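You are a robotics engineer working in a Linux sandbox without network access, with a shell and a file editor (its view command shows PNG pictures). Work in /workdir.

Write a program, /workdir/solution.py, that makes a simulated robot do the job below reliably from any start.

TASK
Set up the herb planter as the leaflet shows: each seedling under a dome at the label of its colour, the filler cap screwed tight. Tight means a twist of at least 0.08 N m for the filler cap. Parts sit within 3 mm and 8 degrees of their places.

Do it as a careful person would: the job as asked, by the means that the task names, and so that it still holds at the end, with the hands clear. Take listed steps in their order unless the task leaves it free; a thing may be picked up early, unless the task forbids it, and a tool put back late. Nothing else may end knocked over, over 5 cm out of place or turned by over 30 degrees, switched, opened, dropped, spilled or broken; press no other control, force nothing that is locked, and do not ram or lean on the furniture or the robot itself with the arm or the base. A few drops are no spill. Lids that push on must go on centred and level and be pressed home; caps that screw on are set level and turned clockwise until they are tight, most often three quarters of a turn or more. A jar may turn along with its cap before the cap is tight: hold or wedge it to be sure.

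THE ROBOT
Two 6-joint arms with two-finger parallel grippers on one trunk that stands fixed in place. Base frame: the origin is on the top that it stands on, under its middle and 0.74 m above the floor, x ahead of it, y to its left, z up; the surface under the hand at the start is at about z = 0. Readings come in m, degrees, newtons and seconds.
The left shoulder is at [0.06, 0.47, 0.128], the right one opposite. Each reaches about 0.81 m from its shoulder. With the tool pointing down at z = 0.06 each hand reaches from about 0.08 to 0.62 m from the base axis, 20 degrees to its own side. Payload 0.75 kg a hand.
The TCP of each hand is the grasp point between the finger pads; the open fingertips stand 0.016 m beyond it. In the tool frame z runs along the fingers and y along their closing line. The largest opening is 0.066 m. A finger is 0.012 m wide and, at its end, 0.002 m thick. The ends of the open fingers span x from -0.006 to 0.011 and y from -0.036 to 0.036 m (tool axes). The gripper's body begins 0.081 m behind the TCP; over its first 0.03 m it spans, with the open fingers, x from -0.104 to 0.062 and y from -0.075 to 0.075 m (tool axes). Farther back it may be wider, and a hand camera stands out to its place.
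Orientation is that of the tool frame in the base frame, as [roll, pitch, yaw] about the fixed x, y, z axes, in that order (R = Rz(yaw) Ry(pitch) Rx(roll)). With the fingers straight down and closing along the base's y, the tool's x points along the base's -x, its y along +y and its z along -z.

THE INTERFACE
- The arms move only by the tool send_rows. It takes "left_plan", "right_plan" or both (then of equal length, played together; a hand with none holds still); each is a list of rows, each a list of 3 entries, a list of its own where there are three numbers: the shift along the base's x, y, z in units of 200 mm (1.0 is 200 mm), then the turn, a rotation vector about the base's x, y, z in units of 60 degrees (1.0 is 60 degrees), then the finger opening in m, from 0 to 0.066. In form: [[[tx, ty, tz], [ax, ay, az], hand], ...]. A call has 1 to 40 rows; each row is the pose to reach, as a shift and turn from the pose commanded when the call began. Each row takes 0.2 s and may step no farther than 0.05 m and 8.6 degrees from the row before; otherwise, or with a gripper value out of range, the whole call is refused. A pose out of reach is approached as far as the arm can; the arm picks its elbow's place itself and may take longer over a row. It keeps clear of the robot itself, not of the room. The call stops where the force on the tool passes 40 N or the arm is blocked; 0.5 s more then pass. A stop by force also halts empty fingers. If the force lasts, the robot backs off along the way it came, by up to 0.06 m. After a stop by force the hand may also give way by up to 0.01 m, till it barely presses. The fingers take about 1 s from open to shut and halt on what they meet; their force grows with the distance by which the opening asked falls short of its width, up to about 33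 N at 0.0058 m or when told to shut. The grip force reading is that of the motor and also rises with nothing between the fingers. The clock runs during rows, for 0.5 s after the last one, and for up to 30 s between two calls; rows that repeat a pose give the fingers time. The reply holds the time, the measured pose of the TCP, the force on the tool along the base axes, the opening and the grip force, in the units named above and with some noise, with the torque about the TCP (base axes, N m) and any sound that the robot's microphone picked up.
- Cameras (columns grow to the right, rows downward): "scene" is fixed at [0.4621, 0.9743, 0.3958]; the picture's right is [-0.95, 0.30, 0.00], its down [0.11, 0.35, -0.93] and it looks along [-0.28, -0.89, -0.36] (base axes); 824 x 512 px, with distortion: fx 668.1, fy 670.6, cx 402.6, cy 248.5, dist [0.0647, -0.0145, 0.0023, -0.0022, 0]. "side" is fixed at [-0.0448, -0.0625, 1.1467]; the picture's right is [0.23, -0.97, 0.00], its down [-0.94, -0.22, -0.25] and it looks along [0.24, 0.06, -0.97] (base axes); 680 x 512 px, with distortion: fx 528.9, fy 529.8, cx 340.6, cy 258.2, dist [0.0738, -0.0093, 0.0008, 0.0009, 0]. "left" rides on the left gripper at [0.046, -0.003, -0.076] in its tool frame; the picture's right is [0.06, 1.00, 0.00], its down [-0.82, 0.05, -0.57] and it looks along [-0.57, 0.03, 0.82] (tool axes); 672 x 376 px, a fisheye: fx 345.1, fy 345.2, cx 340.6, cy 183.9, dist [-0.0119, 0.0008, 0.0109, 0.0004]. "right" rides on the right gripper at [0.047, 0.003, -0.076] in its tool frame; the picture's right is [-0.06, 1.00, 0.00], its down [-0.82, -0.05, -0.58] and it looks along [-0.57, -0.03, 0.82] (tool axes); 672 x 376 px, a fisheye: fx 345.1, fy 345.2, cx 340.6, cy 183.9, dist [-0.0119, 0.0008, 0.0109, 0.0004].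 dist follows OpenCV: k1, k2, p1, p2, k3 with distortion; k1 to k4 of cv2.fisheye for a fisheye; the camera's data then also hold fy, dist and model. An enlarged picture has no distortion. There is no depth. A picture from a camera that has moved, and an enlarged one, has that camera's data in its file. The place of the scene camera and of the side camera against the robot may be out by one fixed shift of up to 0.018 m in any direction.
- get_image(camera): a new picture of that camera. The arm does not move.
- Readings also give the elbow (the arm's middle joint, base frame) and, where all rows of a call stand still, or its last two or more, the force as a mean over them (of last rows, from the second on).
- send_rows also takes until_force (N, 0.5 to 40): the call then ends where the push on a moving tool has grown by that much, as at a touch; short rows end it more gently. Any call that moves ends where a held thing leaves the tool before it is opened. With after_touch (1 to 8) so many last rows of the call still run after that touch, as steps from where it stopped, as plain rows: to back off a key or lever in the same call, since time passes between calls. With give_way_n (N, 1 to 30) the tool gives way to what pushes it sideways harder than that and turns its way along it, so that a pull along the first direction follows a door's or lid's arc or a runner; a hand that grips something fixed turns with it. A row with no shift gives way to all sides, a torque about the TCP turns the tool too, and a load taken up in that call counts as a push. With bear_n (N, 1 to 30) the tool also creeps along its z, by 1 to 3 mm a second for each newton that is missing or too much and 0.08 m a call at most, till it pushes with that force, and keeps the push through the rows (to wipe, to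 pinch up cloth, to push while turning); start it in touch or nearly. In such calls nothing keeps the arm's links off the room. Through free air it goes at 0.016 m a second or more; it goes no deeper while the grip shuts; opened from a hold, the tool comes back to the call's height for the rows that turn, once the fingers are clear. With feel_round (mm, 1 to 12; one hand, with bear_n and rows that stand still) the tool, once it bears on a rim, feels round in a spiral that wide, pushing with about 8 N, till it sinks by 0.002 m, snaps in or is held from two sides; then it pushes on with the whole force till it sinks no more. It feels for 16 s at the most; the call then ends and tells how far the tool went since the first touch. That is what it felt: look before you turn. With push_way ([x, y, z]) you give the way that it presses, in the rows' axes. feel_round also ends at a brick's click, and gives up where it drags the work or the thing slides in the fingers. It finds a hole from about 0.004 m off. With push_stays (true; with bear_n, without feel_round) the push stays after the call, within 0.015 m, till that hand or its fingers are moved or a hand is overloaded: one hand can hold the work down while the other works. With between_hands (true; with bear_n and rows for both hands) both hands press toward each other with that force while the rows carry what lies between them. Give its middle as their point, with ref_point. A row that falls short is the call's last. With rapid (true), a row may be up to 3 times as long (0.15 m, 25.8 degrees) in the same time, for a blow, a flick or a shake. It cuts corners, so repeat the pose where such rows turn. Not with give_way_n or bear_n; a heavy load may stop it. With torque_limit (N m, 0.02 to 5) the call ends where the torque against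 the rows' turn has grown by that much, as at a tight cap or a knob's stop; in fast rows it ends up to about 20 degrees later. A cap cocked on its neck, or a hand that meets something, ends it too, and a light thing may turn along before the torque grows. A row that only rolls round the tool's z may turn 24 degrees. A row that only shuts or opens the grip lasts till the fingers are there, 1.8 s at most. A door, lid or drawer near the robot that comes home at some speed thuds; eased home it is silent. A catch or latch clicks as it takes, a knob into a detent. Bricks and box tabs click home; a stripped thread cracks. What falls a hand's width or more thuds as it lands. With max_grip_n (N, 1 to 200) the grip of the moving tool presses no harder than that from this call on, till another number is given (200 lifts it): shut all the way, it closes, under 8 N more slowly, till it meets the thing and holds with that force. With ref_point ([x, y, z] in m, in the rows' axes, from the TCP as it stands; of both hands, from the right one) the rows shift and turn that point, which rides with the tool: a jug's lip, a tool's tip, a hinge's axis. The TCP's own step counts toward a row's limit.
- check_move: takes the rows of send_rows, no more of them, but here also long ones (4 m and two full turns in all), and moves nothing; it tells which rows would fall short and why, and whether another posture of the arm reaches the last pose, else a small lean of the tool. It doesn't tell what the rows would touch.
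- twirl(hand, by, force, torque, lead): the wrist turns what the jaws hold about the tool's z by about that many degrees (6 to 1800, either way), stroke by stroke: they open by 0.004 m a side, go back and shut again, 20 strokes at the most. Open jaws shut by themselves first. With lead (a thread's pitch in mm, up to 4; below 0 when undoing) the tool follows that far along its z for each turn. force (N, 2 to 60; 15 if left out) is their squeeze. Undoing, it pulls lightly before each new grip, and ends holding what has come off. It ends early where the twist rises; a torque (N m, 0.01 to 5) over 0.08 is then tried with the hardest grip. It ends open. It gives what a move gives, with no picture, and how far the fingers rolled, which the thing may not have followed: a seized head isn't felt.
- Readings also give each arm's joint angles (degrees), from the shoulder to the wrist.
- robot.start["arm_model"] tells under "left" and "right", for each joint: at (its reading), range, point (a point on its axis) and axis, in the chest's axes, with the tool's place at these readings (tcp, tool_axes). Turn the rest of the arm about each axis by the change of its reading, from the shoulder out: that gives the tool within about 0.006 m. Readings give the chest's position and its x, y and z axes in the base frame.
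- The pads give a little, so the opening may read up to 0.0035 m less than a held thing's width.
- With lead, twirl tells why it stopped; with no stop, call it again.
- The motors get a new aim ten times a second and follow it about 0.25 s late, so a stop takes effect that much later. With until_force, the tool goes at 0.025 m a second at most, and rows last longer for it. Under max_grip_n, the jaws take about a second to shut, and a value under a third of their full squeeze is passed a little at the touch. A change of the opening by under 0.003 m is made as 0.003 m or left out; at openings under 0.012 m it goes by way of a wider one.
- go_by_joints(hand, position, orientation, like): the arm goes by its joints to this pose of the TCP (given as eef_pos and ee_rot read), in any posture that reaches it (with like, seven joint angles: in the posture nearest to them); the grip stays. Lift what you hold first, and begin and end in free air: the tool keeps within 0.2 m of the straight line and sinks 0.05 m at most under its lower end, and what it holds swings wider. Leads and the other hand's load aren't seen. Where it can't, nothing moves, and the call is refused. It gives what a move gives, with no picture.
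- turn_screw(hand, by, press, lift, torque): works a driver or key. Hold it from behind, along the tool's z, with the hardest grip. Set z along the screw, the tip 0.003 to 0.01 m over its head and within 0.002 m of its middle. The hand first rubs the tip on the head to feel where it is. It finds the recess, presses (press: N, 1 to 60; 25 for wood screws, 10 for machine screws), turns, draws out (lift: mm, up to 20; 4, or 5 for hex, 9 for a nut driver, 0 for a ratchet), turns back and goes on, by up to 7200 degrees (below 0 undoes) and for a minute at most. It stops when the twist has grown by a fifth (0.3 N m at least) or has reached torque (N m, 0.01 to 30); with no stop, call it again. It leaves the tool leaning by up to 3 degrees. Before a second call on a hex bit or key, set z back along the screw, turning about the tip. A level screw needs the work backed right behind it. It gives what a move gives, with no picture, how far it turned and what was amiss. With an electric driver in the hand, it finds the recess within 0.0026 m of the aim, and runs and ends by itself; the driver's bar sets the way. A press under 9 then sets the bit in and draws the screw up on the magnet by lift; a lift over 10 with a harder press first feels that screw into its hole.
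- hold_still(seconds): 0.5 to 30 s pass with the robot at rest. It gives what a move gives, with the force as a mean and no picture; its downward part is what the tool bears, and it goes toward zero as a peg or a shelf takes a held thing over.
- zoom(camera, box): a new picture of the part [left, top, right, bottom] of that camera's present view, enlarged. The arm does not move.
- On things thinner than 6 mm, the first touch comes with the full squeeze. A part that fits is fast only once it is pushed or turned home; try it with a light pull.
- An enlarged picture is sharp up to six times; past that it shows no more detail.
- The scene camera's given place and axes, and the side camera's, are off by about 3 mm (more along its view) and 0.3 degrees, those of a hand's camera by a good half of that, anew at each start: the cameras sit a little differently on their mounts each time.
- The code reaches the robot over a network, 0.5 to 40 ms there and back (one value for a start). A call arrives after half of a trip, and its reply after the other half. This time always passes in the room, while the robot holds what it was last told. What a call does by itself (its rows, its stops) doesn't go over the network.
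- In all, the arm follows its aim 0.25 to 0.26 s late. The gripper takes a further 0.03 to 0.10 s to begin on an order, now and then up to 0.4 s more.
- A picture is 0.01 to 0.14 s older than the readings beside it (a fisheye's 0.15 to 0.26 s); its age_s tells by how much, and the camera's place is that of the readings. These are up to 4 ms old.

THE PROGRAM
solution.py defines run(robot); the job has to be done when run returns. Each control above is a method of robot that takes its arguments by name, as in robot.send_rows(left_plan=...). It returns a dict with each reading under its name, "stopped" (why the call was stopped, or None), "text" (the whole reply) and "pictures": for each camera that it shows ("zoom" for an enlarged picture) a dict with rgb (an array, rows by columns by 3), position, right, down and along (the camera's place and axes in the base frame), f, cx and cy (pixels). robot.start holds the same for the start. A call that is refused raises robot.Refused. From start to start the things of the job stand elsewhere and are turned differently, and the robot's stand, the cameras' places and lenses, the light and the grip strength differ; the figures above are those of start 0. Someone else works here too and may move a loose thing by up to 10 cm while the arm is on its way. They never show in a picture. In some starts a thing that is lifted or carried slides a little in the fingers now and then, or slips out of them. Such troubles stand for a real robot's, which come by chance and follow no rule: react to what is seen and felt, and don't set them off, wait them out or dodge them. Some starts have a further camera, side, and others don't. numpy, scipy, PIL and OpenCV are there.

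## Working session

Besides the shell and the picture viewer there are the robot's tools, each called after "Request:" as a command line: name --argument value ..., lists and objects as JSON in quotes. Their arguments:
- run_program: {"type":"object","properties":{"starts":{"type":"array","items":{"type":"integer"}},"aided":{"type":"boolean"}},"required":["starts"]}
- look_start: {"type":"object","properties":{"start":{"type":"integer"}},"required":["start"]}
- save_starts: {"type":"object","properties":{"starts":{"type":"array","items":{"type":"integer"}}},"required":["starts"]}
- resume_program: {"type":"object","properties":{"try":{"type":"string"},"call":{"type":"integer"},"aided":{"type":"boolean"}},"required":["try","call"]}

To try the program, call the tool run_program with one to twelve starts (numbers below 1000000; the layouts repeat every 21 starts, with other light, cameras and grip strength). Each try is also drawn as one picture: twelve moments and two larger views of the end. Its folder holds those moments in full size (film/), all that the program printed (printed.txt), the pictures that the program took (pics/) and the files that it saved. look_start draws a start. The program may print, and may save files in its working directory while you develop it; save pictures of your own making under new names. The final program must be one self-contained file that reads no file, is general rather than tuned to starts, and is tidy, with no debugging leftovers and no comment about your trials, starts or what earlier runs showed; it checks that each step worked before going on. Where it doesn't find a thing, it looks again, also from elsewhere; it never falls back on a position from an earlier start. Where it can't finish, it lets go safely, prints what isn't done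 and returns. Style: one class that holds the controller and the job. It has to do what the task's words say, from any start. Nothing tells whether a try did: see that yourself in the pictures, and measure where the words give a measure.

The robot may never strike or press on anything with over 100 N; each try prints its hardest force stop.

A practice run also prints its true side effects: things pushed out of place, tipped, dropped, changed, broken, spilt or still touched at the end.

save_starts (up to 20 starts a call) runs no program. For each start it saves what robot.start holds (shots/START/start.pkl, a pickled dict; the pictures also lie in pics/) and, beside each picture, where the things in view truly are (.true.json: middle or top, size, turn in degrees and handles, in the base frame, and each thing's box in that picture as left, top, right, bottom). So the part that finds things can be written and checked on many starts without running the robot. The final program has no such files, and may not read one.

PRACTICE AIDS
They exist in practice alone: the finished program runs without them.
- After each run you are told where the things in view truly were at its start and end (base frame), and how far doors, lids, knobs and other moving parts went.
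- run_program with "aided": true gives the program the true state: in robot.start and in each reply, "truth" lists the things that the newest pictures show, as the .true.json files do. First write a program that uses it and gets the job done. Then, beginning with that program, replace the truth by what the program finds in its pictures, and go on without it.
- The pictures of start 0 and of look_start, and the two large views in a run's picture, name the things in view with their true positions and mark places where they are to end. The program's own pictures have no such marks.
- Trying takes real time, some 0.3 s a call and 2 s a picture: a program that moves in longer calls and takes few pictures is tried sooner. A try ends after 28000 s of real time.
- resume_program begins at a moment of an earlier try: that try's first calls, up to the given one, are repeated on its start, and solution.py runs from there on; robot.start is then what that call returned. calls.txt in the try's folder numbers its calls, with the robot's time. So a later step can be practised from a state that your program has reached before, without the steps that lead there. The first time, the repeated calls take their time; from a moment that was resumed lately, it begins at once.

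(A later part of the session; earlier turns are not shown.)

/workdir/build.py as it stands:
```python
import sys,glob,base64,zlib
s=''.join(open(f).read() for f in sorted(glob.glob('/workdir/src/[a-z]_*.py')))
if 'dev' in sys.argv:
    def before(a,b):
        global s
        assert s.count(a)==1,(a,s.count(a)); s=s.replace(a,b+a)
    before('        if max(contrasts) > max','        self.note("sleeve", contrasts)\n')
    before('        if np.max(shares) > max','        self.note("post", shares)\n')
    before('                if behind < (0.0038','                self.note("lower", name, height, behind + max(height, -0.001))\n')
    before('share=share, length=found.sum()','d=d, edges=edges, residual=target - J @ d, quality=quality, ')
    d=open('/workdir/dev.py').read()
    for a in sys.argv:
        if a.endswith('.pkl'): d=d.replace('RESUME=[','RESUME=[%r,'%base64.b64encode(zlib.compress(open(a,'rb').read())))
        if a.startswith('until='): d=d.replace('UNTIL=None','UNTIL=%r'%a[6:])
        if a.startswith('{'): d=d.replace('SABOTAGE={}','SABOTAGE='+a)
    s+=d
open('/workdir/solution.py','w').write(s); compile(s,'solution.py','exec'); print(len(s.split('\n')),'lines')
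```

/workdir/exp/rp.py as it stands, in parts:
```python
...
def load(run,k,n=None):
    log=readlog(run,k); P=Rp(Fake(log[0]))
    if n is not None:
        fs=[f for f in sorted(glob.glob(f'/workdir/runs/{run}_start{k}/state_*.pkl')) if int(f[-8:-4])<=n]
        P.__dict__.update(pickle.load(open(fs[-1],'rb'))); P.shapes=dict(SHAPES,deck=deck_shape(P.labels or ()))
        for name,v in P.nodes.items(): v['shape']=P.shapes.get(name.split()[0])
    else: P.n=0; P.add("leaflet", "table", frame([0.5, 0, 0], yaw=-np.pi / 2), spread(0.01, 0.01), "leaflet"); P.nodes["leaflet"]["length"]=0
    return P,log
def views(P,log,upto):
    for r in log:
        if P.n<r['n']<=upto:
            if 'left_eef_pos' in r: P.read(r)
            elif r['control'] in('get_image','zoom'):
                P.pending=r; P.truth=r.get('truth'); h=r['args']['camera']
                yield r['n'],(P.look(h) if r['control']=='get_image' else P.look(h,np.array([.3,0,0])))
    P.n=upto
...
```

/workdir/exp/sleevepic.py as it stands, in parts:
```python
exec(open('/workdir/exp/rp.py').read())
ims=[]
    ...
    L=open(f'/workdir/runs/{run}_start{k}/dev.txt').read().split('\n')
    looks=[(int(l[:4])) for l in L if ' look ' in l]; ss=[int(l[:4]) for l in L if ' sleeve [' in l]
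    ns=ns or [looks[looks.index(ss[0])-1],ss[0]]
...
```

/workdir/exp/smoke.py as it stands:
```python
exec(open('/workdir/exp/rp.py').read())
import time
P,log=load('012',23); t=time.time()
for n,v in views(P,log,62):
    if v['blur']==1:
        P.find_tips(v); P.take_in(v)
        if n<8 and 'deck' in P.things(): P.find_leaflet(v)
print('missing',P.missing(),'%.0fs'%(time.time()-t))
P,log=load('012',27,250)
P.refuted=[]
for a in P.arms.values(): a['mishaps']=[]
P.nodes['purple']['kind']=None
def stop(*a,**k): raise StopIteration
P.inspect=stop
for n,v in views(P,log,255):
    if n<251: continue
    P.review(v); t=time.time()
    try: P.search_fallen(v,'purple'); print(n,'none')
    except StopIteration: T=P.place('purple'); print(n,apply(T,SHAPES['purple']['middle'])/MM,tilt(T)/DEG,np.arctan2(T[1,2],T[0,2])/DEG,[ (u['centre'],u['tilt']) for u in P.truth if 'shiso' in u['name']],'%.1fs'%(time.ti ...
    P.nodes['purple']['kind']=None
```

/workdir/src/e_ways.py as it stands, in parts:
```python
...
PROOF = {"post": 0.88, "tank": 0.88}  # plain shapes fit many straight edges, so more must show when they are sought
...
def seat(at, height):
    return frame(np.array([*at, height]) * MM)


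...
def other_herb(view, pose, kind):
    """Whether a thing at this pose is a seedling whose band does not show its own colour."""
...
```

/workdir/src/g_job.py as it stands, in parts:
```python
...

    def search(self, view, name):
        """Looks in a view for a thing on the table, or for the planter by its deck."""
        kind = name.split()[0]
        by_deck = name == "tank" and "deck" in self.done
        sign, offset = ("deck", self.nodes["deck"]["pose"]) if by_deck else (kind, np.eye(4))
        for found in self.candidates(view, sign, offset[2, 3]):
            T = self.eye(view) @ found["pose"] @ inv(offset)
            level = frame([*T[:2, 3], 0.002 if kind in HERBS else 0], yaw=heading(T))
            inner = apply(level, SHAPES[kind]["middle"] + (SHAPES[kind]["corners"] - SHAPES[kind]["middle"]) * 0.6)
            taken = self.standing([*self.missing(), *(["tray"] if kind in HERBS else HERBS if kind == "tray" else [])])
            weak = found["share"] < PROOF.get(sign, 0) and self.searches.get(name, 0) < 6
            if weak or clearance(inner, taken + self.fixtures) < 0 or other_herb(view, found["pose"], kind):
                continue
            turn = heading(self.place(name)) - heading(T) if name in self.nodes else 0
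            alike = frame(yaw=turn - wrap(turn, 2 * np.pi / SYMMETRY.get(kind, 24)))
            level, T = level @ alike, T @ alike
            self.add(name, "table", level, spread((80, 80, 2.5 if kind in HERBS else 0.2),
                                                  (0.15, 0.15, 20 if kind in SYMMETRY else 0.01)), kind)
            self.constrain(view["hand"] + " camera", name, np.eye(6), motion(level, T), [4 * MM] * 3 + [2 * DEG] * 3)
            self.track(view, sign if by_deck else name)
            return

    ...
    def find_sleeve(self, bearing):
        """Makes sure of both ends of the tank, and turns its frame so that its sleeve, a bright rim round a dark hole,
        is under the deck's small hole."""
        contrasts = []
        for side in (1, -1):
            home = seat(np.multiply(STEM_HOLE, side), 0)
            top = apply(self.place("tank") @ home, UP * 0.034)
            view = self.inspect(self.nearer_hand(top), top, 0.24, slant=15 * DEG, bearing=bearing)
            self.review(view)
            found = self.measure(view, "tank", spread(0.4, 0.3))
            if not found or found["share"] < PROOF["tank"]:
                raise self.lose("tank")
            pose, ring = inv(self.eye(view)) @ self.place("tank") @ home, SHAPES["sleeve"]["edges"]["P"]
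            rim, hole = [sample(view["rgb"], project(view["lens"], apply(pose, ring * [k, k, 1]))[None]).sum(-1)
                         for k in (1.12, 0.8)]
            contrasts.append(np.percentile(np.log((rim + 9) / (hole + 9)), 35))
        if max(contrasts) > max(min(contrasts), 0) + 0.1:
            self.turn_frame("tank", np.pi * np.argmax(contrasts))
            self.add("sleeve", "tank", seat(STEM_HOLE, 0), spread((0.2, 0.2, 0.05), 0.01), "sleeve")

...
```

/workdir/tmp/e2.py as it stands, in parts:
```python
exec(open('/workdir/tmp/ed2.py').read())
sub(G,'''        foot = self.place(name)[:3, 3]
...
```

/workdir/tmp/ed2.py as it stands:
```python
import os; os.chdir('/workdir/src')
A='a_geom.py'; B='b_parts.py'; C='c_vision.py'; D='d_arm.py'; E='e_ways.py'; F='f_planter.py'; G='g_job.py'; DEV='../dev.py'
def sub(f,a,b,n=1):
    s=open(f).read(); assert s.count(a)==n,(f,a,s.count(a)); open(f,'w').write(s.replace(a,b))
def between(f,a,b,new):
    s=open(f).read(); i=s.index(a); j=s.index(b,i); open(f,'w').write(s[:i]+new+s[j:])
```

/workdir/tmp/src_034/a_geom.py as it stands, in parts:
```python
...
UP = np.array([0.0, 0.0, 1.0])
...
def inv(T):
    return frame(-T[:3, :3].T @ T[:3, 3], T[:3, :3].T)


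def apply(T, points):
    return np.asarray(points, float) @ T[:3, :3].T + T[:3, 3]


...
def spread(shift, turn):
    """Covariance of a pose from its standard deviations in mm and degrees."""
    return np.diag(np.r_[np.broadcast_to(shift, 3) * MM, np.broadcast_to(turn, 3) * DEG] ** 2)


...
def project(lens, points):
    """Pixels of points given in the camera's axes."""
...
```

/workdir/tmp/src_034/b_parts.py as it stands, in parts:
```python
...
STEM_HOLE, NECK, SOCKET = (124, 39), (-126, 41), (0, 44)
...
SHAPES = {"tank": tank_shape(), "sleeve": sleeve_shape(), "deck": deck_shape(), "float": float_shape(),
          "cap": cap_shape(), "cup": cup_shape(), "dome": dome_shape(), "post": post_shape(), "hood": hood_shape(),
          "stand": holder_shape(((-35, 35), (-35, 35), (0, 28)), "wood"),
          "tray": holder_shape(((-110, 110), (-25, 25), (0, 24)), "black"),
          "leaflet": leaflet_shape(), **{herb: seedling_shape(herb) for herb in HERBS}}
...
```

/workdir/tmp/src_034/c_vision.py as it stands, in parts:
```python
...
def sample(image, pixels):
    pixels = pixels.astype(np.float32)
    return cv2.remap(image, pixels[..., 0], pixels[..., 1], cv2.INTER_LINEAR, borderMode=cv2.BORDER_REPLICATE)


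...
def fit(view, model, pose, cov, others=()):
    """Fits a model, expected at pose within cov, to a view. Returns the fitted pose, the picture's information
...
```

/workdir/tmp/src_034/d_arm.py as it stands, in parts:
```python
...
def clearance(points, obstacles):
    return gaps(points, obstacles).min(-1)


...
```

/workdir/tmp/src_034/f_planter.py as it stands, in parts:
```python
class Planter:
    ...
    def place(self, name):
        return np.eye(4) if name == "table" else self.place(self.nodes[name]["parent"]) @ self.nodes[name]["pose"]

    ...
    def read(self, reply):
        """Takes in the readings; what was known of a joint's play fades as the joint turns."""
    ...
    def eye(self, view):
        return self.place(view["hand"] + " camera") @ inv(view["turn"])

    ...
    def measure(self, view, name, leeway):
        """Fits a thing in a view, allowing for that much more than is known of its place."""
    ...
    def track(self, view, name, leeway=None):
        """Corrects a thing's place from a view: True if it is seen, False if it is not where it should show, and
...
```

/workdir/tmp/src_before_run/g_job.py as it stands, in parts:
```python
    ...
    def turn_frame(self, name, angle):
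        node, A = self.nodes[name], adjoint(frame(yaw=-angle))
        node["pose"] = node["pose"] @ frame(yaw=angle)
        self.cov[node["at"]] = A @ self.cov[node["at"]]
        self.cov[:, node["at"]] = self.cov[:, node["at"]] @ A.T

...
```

View /workdir/tmp/m.jpg

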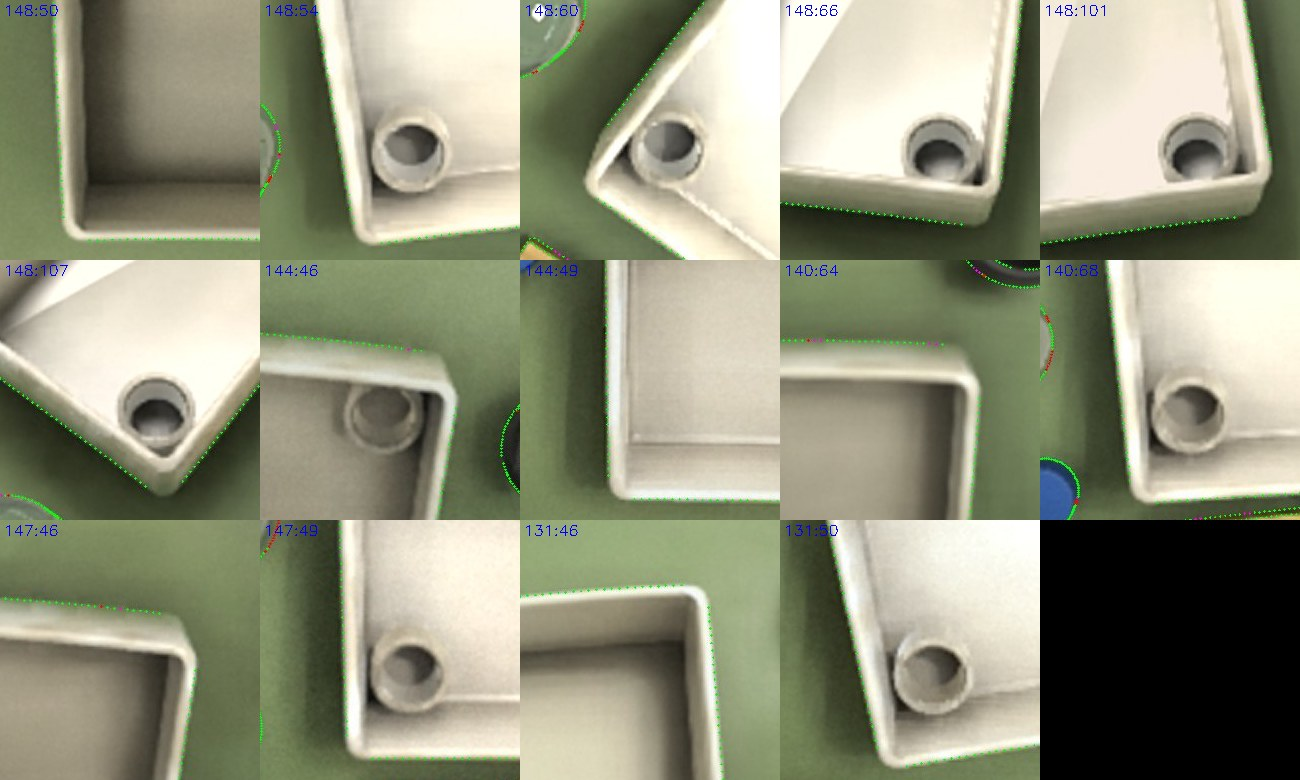

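```bash
cd /workdir && cat > exp/sleevedata.py <<'E'
exec(open('/workdir/exp/rp.py').read())
from multiprocessing import Pool
def one(f):
    run,k=f.split('/')[-2].split('_start'); L=open(f).read().split('\n')
    if (run,k) in(('037','149'),('034','120')): return []
    looks=[int(l[:4]) for l in L if ' look ' in l]; ss=[int(l[:4]) for l in L if ' sleeve [' in l]
    st=sorted(glob.glob(os.path.dirname(f)+'/state_*.pkl'))
    if not ss or len(st)<2: return []
    P,log=load(run,k,int(st[0][-8:-4])); later=pickle.load(open(st[1],'rb'))['nodes']['tank']['pose']
    P.nodes['tank']['pose']=later; out=[]
    pairs=[(looks[looks.index(s)-1],s) for s in ss]; want={n for p in pairs for n in p}
    for n,view in views(P,log,max(want)):
        if n in want:
            P.track(view,'tank'); into=inv(P.eye(view)); best=None
            for side in(1,-1):
                pose=into@P.place('tank')@seat(np.multiply(STEM_HOLE,side),0); c=apply(pose,UP*.034)
                d=np.linalg.norm(project(view['lens'],c)-[340,80])
                if best is None or d<best[0]: best=(d,side,pose)
            out.append(dict(tag=f'{run}:{k}:{n}',has=best[1]==1,pose=best[2],rgb=view['rgb'].astype(np.float16),lens={a:b for a,b in view['lens'].items() if a!='rgb'},glare=view['glare']))
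    return out
with Pool(2) as p: D=p.map(one,sorted(glob.glob('/workdir/runs/03[04567]_start*/dev.txt')))
pickle.dump([d for x in D for d in x],open('/workdir/tmp/sleeves.pkl','wb')); print(sum(map(len,D)))
E
time python3 exp/sleevedata.py
cat > exp/sleevetest.py <<'E'
exec(open('/workdir/exp/rp.py').read())
D=pickle.load(open('/workdir/tmp/sleeves.pkl','rb')); ring=SHAPES['sleeve']['edges']['P']
print(ring.shape,np.unique(np.hypot(*ring[:,:2].T).round(4)),np.unique(ring[:,2]))
def prof(d,ks): return np.log(np.array([sample(d['rgb'].astype(np.float32),project(d['lens'],apply(d['pose'],ring*[k,k,1]))[None]).sum(-1)[0] for k in ks])+9)
M={}
for d in D:
    p=prof(d,(1.12,.8)); r={'old':np.percentile(p[0]-p[1],35)}
    for name,ks in(('a',np.arange(.7,1.55,.12)),('b',np.arange(.64,1.5,.12)),('c',np.arange(.76,1.4,.06))):
        p=prof(d,ks); s=2 if name=='c' else 1
        bend=np.abs(p[2*s:]+p[:-2*s]-2*p[s:-s]).max(0)
        for q in(25,35,50): r[name+str(q)]=np.percentile(bend,q)
    view=dict(rgb=d['rgb'].astype(np.float32),glare=d['glare'],maps={},lens=dict(d['lens'],rgb=d['rgb']),blur=1.0)
    f=fit(view,SHAPES['sleeve'],d['pose'],spread(.5,.1)); r['fit']=f['share'] if f else 0
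    for k,v in r.items(): M.setdefault(k,[]).append(v)
has=np.array([d['has'] for d in D]); print(has.sum(),(~has).sum())
for k,v in M.items():
    v=np.array(v); pair=v.reshape(-1,2); h=has.reshape(-1,2); ok=h.sum(1)==1
    print(k,'has',np.percentile(v[has],[0,5,50]).round(3)*100,'not',np.percentile(v[~has],[50,95,100]).round(3)*100,'ratio',np.sort(pair[ok][h[ok]]/np.abs(pair[ok][~h[ok]]))[:4])
E
python3 exp/sleevetest.py
```

```text
130
(80, 3) [0.01] [0.03]
65 65
old has [-5.6  3.2 24.9] not [-8.4 -1.8 -0.2] ratio [-0.5  -0.12  0.1   0.24]
a25 has [19.8 22.7 30.5] not [2.8 6.1 8. ] ratio [3.9  3.98 4.22 4.43]
a35 has [23.3 25.5 35.1] not [3.6 7.3 9.3] ratio [3.13 3.62 4.07 4.12]
a50 has [27.8 32.6 43.8] not [ 5.6 10.4 13.6] ratio [2.46 3.36 3.58 3.7 ]
b25 has [19.8 21.5 28.9] not [2.8 5.7 8.3] ratio [3.9  4.06 4.15 4.26]
b35 has [22.2 24.  34.2] not [3.4 6.8 9.6] ratio [3.28 3.78 3.97 4.07]
b50 has [25.5 31.1 41.5] not [ 5.1  9.5 14.5] ratio [2.42 2.97 3.08 3.22]
c25 has [17.5 19.  25.7] not [2.8 5.7 8.3] ratio [3.14 3.37 3.38 3.47]
c35 has [21.2 22.  30.2] not [ 3.4  6.9 10.2] ratio [3.1  3.15 3.3  3.54]
c50 has [23.7 25.4 36. ] not [ 4.6  9.3 14.2] ratio [2.53 2.55 2.72 3.03]
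fit has [40.3 55.3 69.3] not [44.  64.2 68.2] ratio [0.89 0.96 0.99 1.03]
real	0m27.278s
user	0m35.793s
sys	0m6.442s
```

```bash
cd /workdir && python3 - <<'E'
exec(open('/workdir/tmp/ed2.py').read())
between(G,'''            pose, ring = inv(self.eye(view))''','''            self.turn_frame("tank", np.pi''','''            rings = SHAPES["sleeve"]["edges"]["P"] * np.array([[[k, k, 1]] for k in np.arange(0.7, 1.55, 0.12)])
            pixels = project(view["lens"], apply(inv(self.eye(view)) @ self.place("tank") @ home, rings))
            shade = np.log(sample(view["rgb"], pixels).sum(-1) + 9)
            contrasts.append(np.percentile(np.abs(np.diff(shade, 2, axis=0)).max(0), 25))
        if max(contrasts) > max(2 * min(contrasts), 0.12):
''')
sub(G,'''        """Makes sure of both ends of the tank, and turns its frame so that its sleeve, a bright rim round a dark hole,
        is under the deck's small hole."""
''','''        """Makes sure of both ends of the tank, and turns its frame so that its sleeve is under the deck's small hole.
        The sleeve is in the corner where the shading breaks all round a ring."""
''')
E
sed -n '/def find_sleeve/,/def find_post/p' src/g_job.py; python3 - <<'E'
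exec(open('/workdir/exp/rp.py').read())
D=pickle.load(open('/workdir/tmp/sleeves.pkl','rb')); v=[]
for d in D:
    rings = SHAPES["sleeve"]["edges"]["P"] * np.array([[[k, k, 1]] for k in np.arange(0.7, 1.55, 0.12)])
    shade = np.log(sample(d["rgb"].astype(np.float32), project(d["lens"], apply(d['pose'], rings))).sum(-1) + 9)
    v.append(np.percentile(np.abs(np.diff(shade, 2, axis=0)).max(0), 25))
v=np.array(v); h=np.array([d['has'] for d in D]); print(v[h].min(),v[~h].max())
E
grep -n "STATE" runs/037_start143/dev.txt | tail -3; grep -n "^ *29[3-5] \|^ *283 " runs/037_start143/calls.txt | cut -c1-100
```

```text
    def find_sleeve(self, bearing):
        """Makes sure of both ends of the tank, and turns its frame so that its sleeve is under the deck's small hole.
        The sleeve is in the corner where the shading breaks all round a ring."""
        contrasts = []
        for side in (1, -1):
            home = seat(np.multiply(STEM_HOLE, side), 0)
            top = apply(self.place("tank") @ home, UP * 0.034)
            view = self.inspect(self.nearer_hand(top), top, 0.24, slant=15 * DEG, bearing=bearing)
            self.review(view)
            found = self.measure(view, "tank", spread(0.4, 0.3))
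            if not found or found["share"] < PROOF["tank"]:
                raise self.lose("tank")
            rings = SHAPES["sleeve"]["edges"]["P"] * np.array([[[k, k, 1]] for k in np.arange(0.7, 1.55, 0.12)])
            pixels = project(view["lens"], apply(inv(self.eye(view)) @ self.place("tank") @ home, rings))
            shade = np.log(sample(view["rgb"], pixels).sum(-1) + 9)
            contrasts.append(np.percentile(np.abs(np.diff(shade, 2, axis=0)).max(0), 25))
        if max(contrasts) > max(2 * min(contrasts), 0.12):
            self.turn_frame("tank", np.pi * np.argmax(contrasts))
            self.add("sleeve", "tank", seat(STEM_HOLE, 0), spread((0.2, 0.2, 0.05), 0.01), "sleeve")

    def find_post(self, bearing):
0.19793928 0.080049396
534: 239   687   734 STATE before cup 2 239
595: 260   740   790 STATE before cup 3 260
648: 283   790   845 STATE before green 283
283:283 789.9 s get_image
293:293 821.3 s send_rows
294:294 823.7 s send_rows
295:295 825.8 s send_rows
```

```bash
cd /workdir && python3 - <<'E'
exec(open('/workdir/tmp/ed2.py').read())
sub(G,'''            found = self.measure(view, "tank", spread(0.4, 0.3))
            if not found or found["share"] < PROOF["tank"]:
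''','''            if not self.proven("tank", self.measure(view, "tank", spread(0.4, 0.3))):
''')
sub(G,'''            weak = found["share"] < PROOF.get(sign, 0) and self.searches.get(name, 0) < 6
            if weak or clearance(inner, taken + self.fixtures) < 0 or other_herb(view, found["pose"], kind):
''','''            no_room = clearance(inner, taken + self.fixtures) < 0
            if no_room or other_herb(view, found["pose"], kind) or not self.proven(sign, found):
''')
sub(G,'''    def search(self, view, name):
''','''    def proven(self, kind, found):
        """Whether a fit shows enough of a thing; the longer that has been sought, the less is asked."""
        return bool(found) and found["share"] > PROOF.get(kind, 0) - 0.02 * self.searches.get(kind, 0)

    def search(self, view, name):
''')
E
python3 build.py dev runs/037_start143/state_0283.pkl until=one && python3 exp/smoke.py 2>&1 | tail -4
```

```text
2321 lines
missing ['leaflet', 'sleeve', 'post'] 31s
251 [419.85 574.17  19.65] 81.70481095033843 100.25161353905493 [([0.417, 0.578, 0.019], 82)] 4.4s
253 [419.78 573.61  19.54] 81.46900660687561 100.54068623588762 [([0.417, 0.578, 0.019], 82)] 3.1s
255 [420.85 573.6   19.96] 82.76583945857709 99.83739055235034 [([0.417, 0.578, 0.019], 82)] 5.3s
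```

Request:
resume_program --try "037_start143" --call 283

```text
start 143: the program ran to its end; ended at 835 s after 20 calls; force stops 0; side effects: none; picture: runs/038_start143/film.png
truly, at the start (base frame, m): planter tank middle [0.22, 0.012, 0.035], turned -104.0 degrees; level float middle [0.439, -0.321, 0.045], turned 82.0 degrees; planter deck middle [0.414, -0.058, 0.021], turned 95.0 degrees; planting cup middle [0.246, 0.225, 0.024], turned -74.0 degrees; basil seedling middle [0.36, 0.249, 0.044], turned -90.0 degrees; seedling dome middle [0.283, -0.231, 0.035], turned -91.0 degrees; planting cup middle [0.153, 0.23, 0.024], turned 154.0 degrees; shiso seedling middle [0.302, 0.476, 0.04], turned 12.0 degrees; seedling dome middle [0.215, -0.31, 0.035], turned -174.0 degrees; planting cup middle [0.209, 0.405, 0.024], turned 3.0 degrees; chive seedling middle [0.279, 0.319, 0.04], turned 136.0 degrees; seedling dome middle [0.281, -0.48, 0.035], turned 112.0 degrees; lamp post middle [0.376, -0.42, 0.084], turned -91.0 degrees; lamp hood middle [0.459, 0.379, 0.015], turned 89.0 degrees; filler cap middle [0.367, -0.266, 0.008], turned -57.0 degrees; seedling holder middle [0.36, 0.324, 0.012], turned -90.0 degrees
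truly, at the end (base frame, m): planter tank middle [0.221, 0.011, 0.035], turned -105.0 degrees; level float middle [0.227, -0.12, 0.053], turned 127.0 degrees; planter deck middle [0.221, 0.01, 0.085], turned -105.0 degrees; planting cup middle [0.209, 0.014, 0.066], turned -74.0 degrees; basil seedling middle [0.233, 0.095, 0.086], turned -120.0 degrees; seedling dome middle [0.283, -0.231, 0.035], turned -91.0 degrees; planting cup middle [0.187, -0.069, 0.066], turned -57.0 degrees; shiso seedling middle [0.302, 0.476, 0.04], turned 12.0 degrees; seedling dome middle [0.215, -0.31, 0.035], turned -174.0 degrees; planting cup middle [0.232, 0.095, 0.066], turned -42.0 degrees; chive seedling middle [0.279, 0.319, 0.04], turned 136.0 degrees; seedling dome middle [0.281, -0.48, 0.035], turned 112.0 degrees; lamp post middle [0.376, -0.42, 0.084], turned -91.0 degrees; lamp hood middle [0.459, 0.379, 0.015], turned 89.0 degrees; filler cap middle [0.293, 0.121, 0.086], turned -41.0 degrees; post holder middle [0.376, -0.42, 0.014], turned -91.0 degrees
calls 303 real 32
```

```bash
cd /workdir && ls && wc -l src/*.py && cat build.py | head -80
```

```text
build.py
dev.py
exp
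mont.py
pics
pv.py
runs
shots
show.sh
solution.py
src
start0
tmp
   142 src/a_geom.py
   267 src/b_parts.py
   224 src/c_vision.py
   145 src/d_arm.py
   161 src/e_ways.py
   555 src/f_planter.py
   693 src/g_job.py
  2187 total
import sys,glob,base64,zlib
s=''.join(open(f).read() for f in sorted(glob.glob('/workdir/src/[a-z]_*.py')))
if 'dev' in sys.argv:
    def before(a,b):
        global s
        assert s.count(a)==1,(a,s.count(a)); s=s.replace(a,b+a)
    before('        if max(contrasts) > max','        self.note("sleeve", contrasts)\n')
    before('        if np.max(shares) > max','        self.note("post", shares)\n')
    before('                if behind < (0.0038','                self.note("lower", name, height, behind + max(height, -0.001))\n')
    before('share=share, length=found.sum()','d=d, edges=edges, residual=target - J @ d, quality=quality, ')
    d=open('/workdir/dev.py').read()
    for a in sys.argv:
        if a.endswith('.pkl'): d=d.replace('RESUME=[','RESUME=[%r,'%base64.b64encode(zlib.compress(open(a,'rb').read())))
        if a.startswith('until='): d=d.replace('UNTIL=None','UNTIL=%r'%a[6:])
        if a.startswith('{'): d=d.replace('SABOTAGE={}','SABOTAGE='+a)
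    s+=d
open('/workdir/solution.py','w').write(s); compile(s,'solution.py','exec'); print(len(s.split('\n')),'lines')
```

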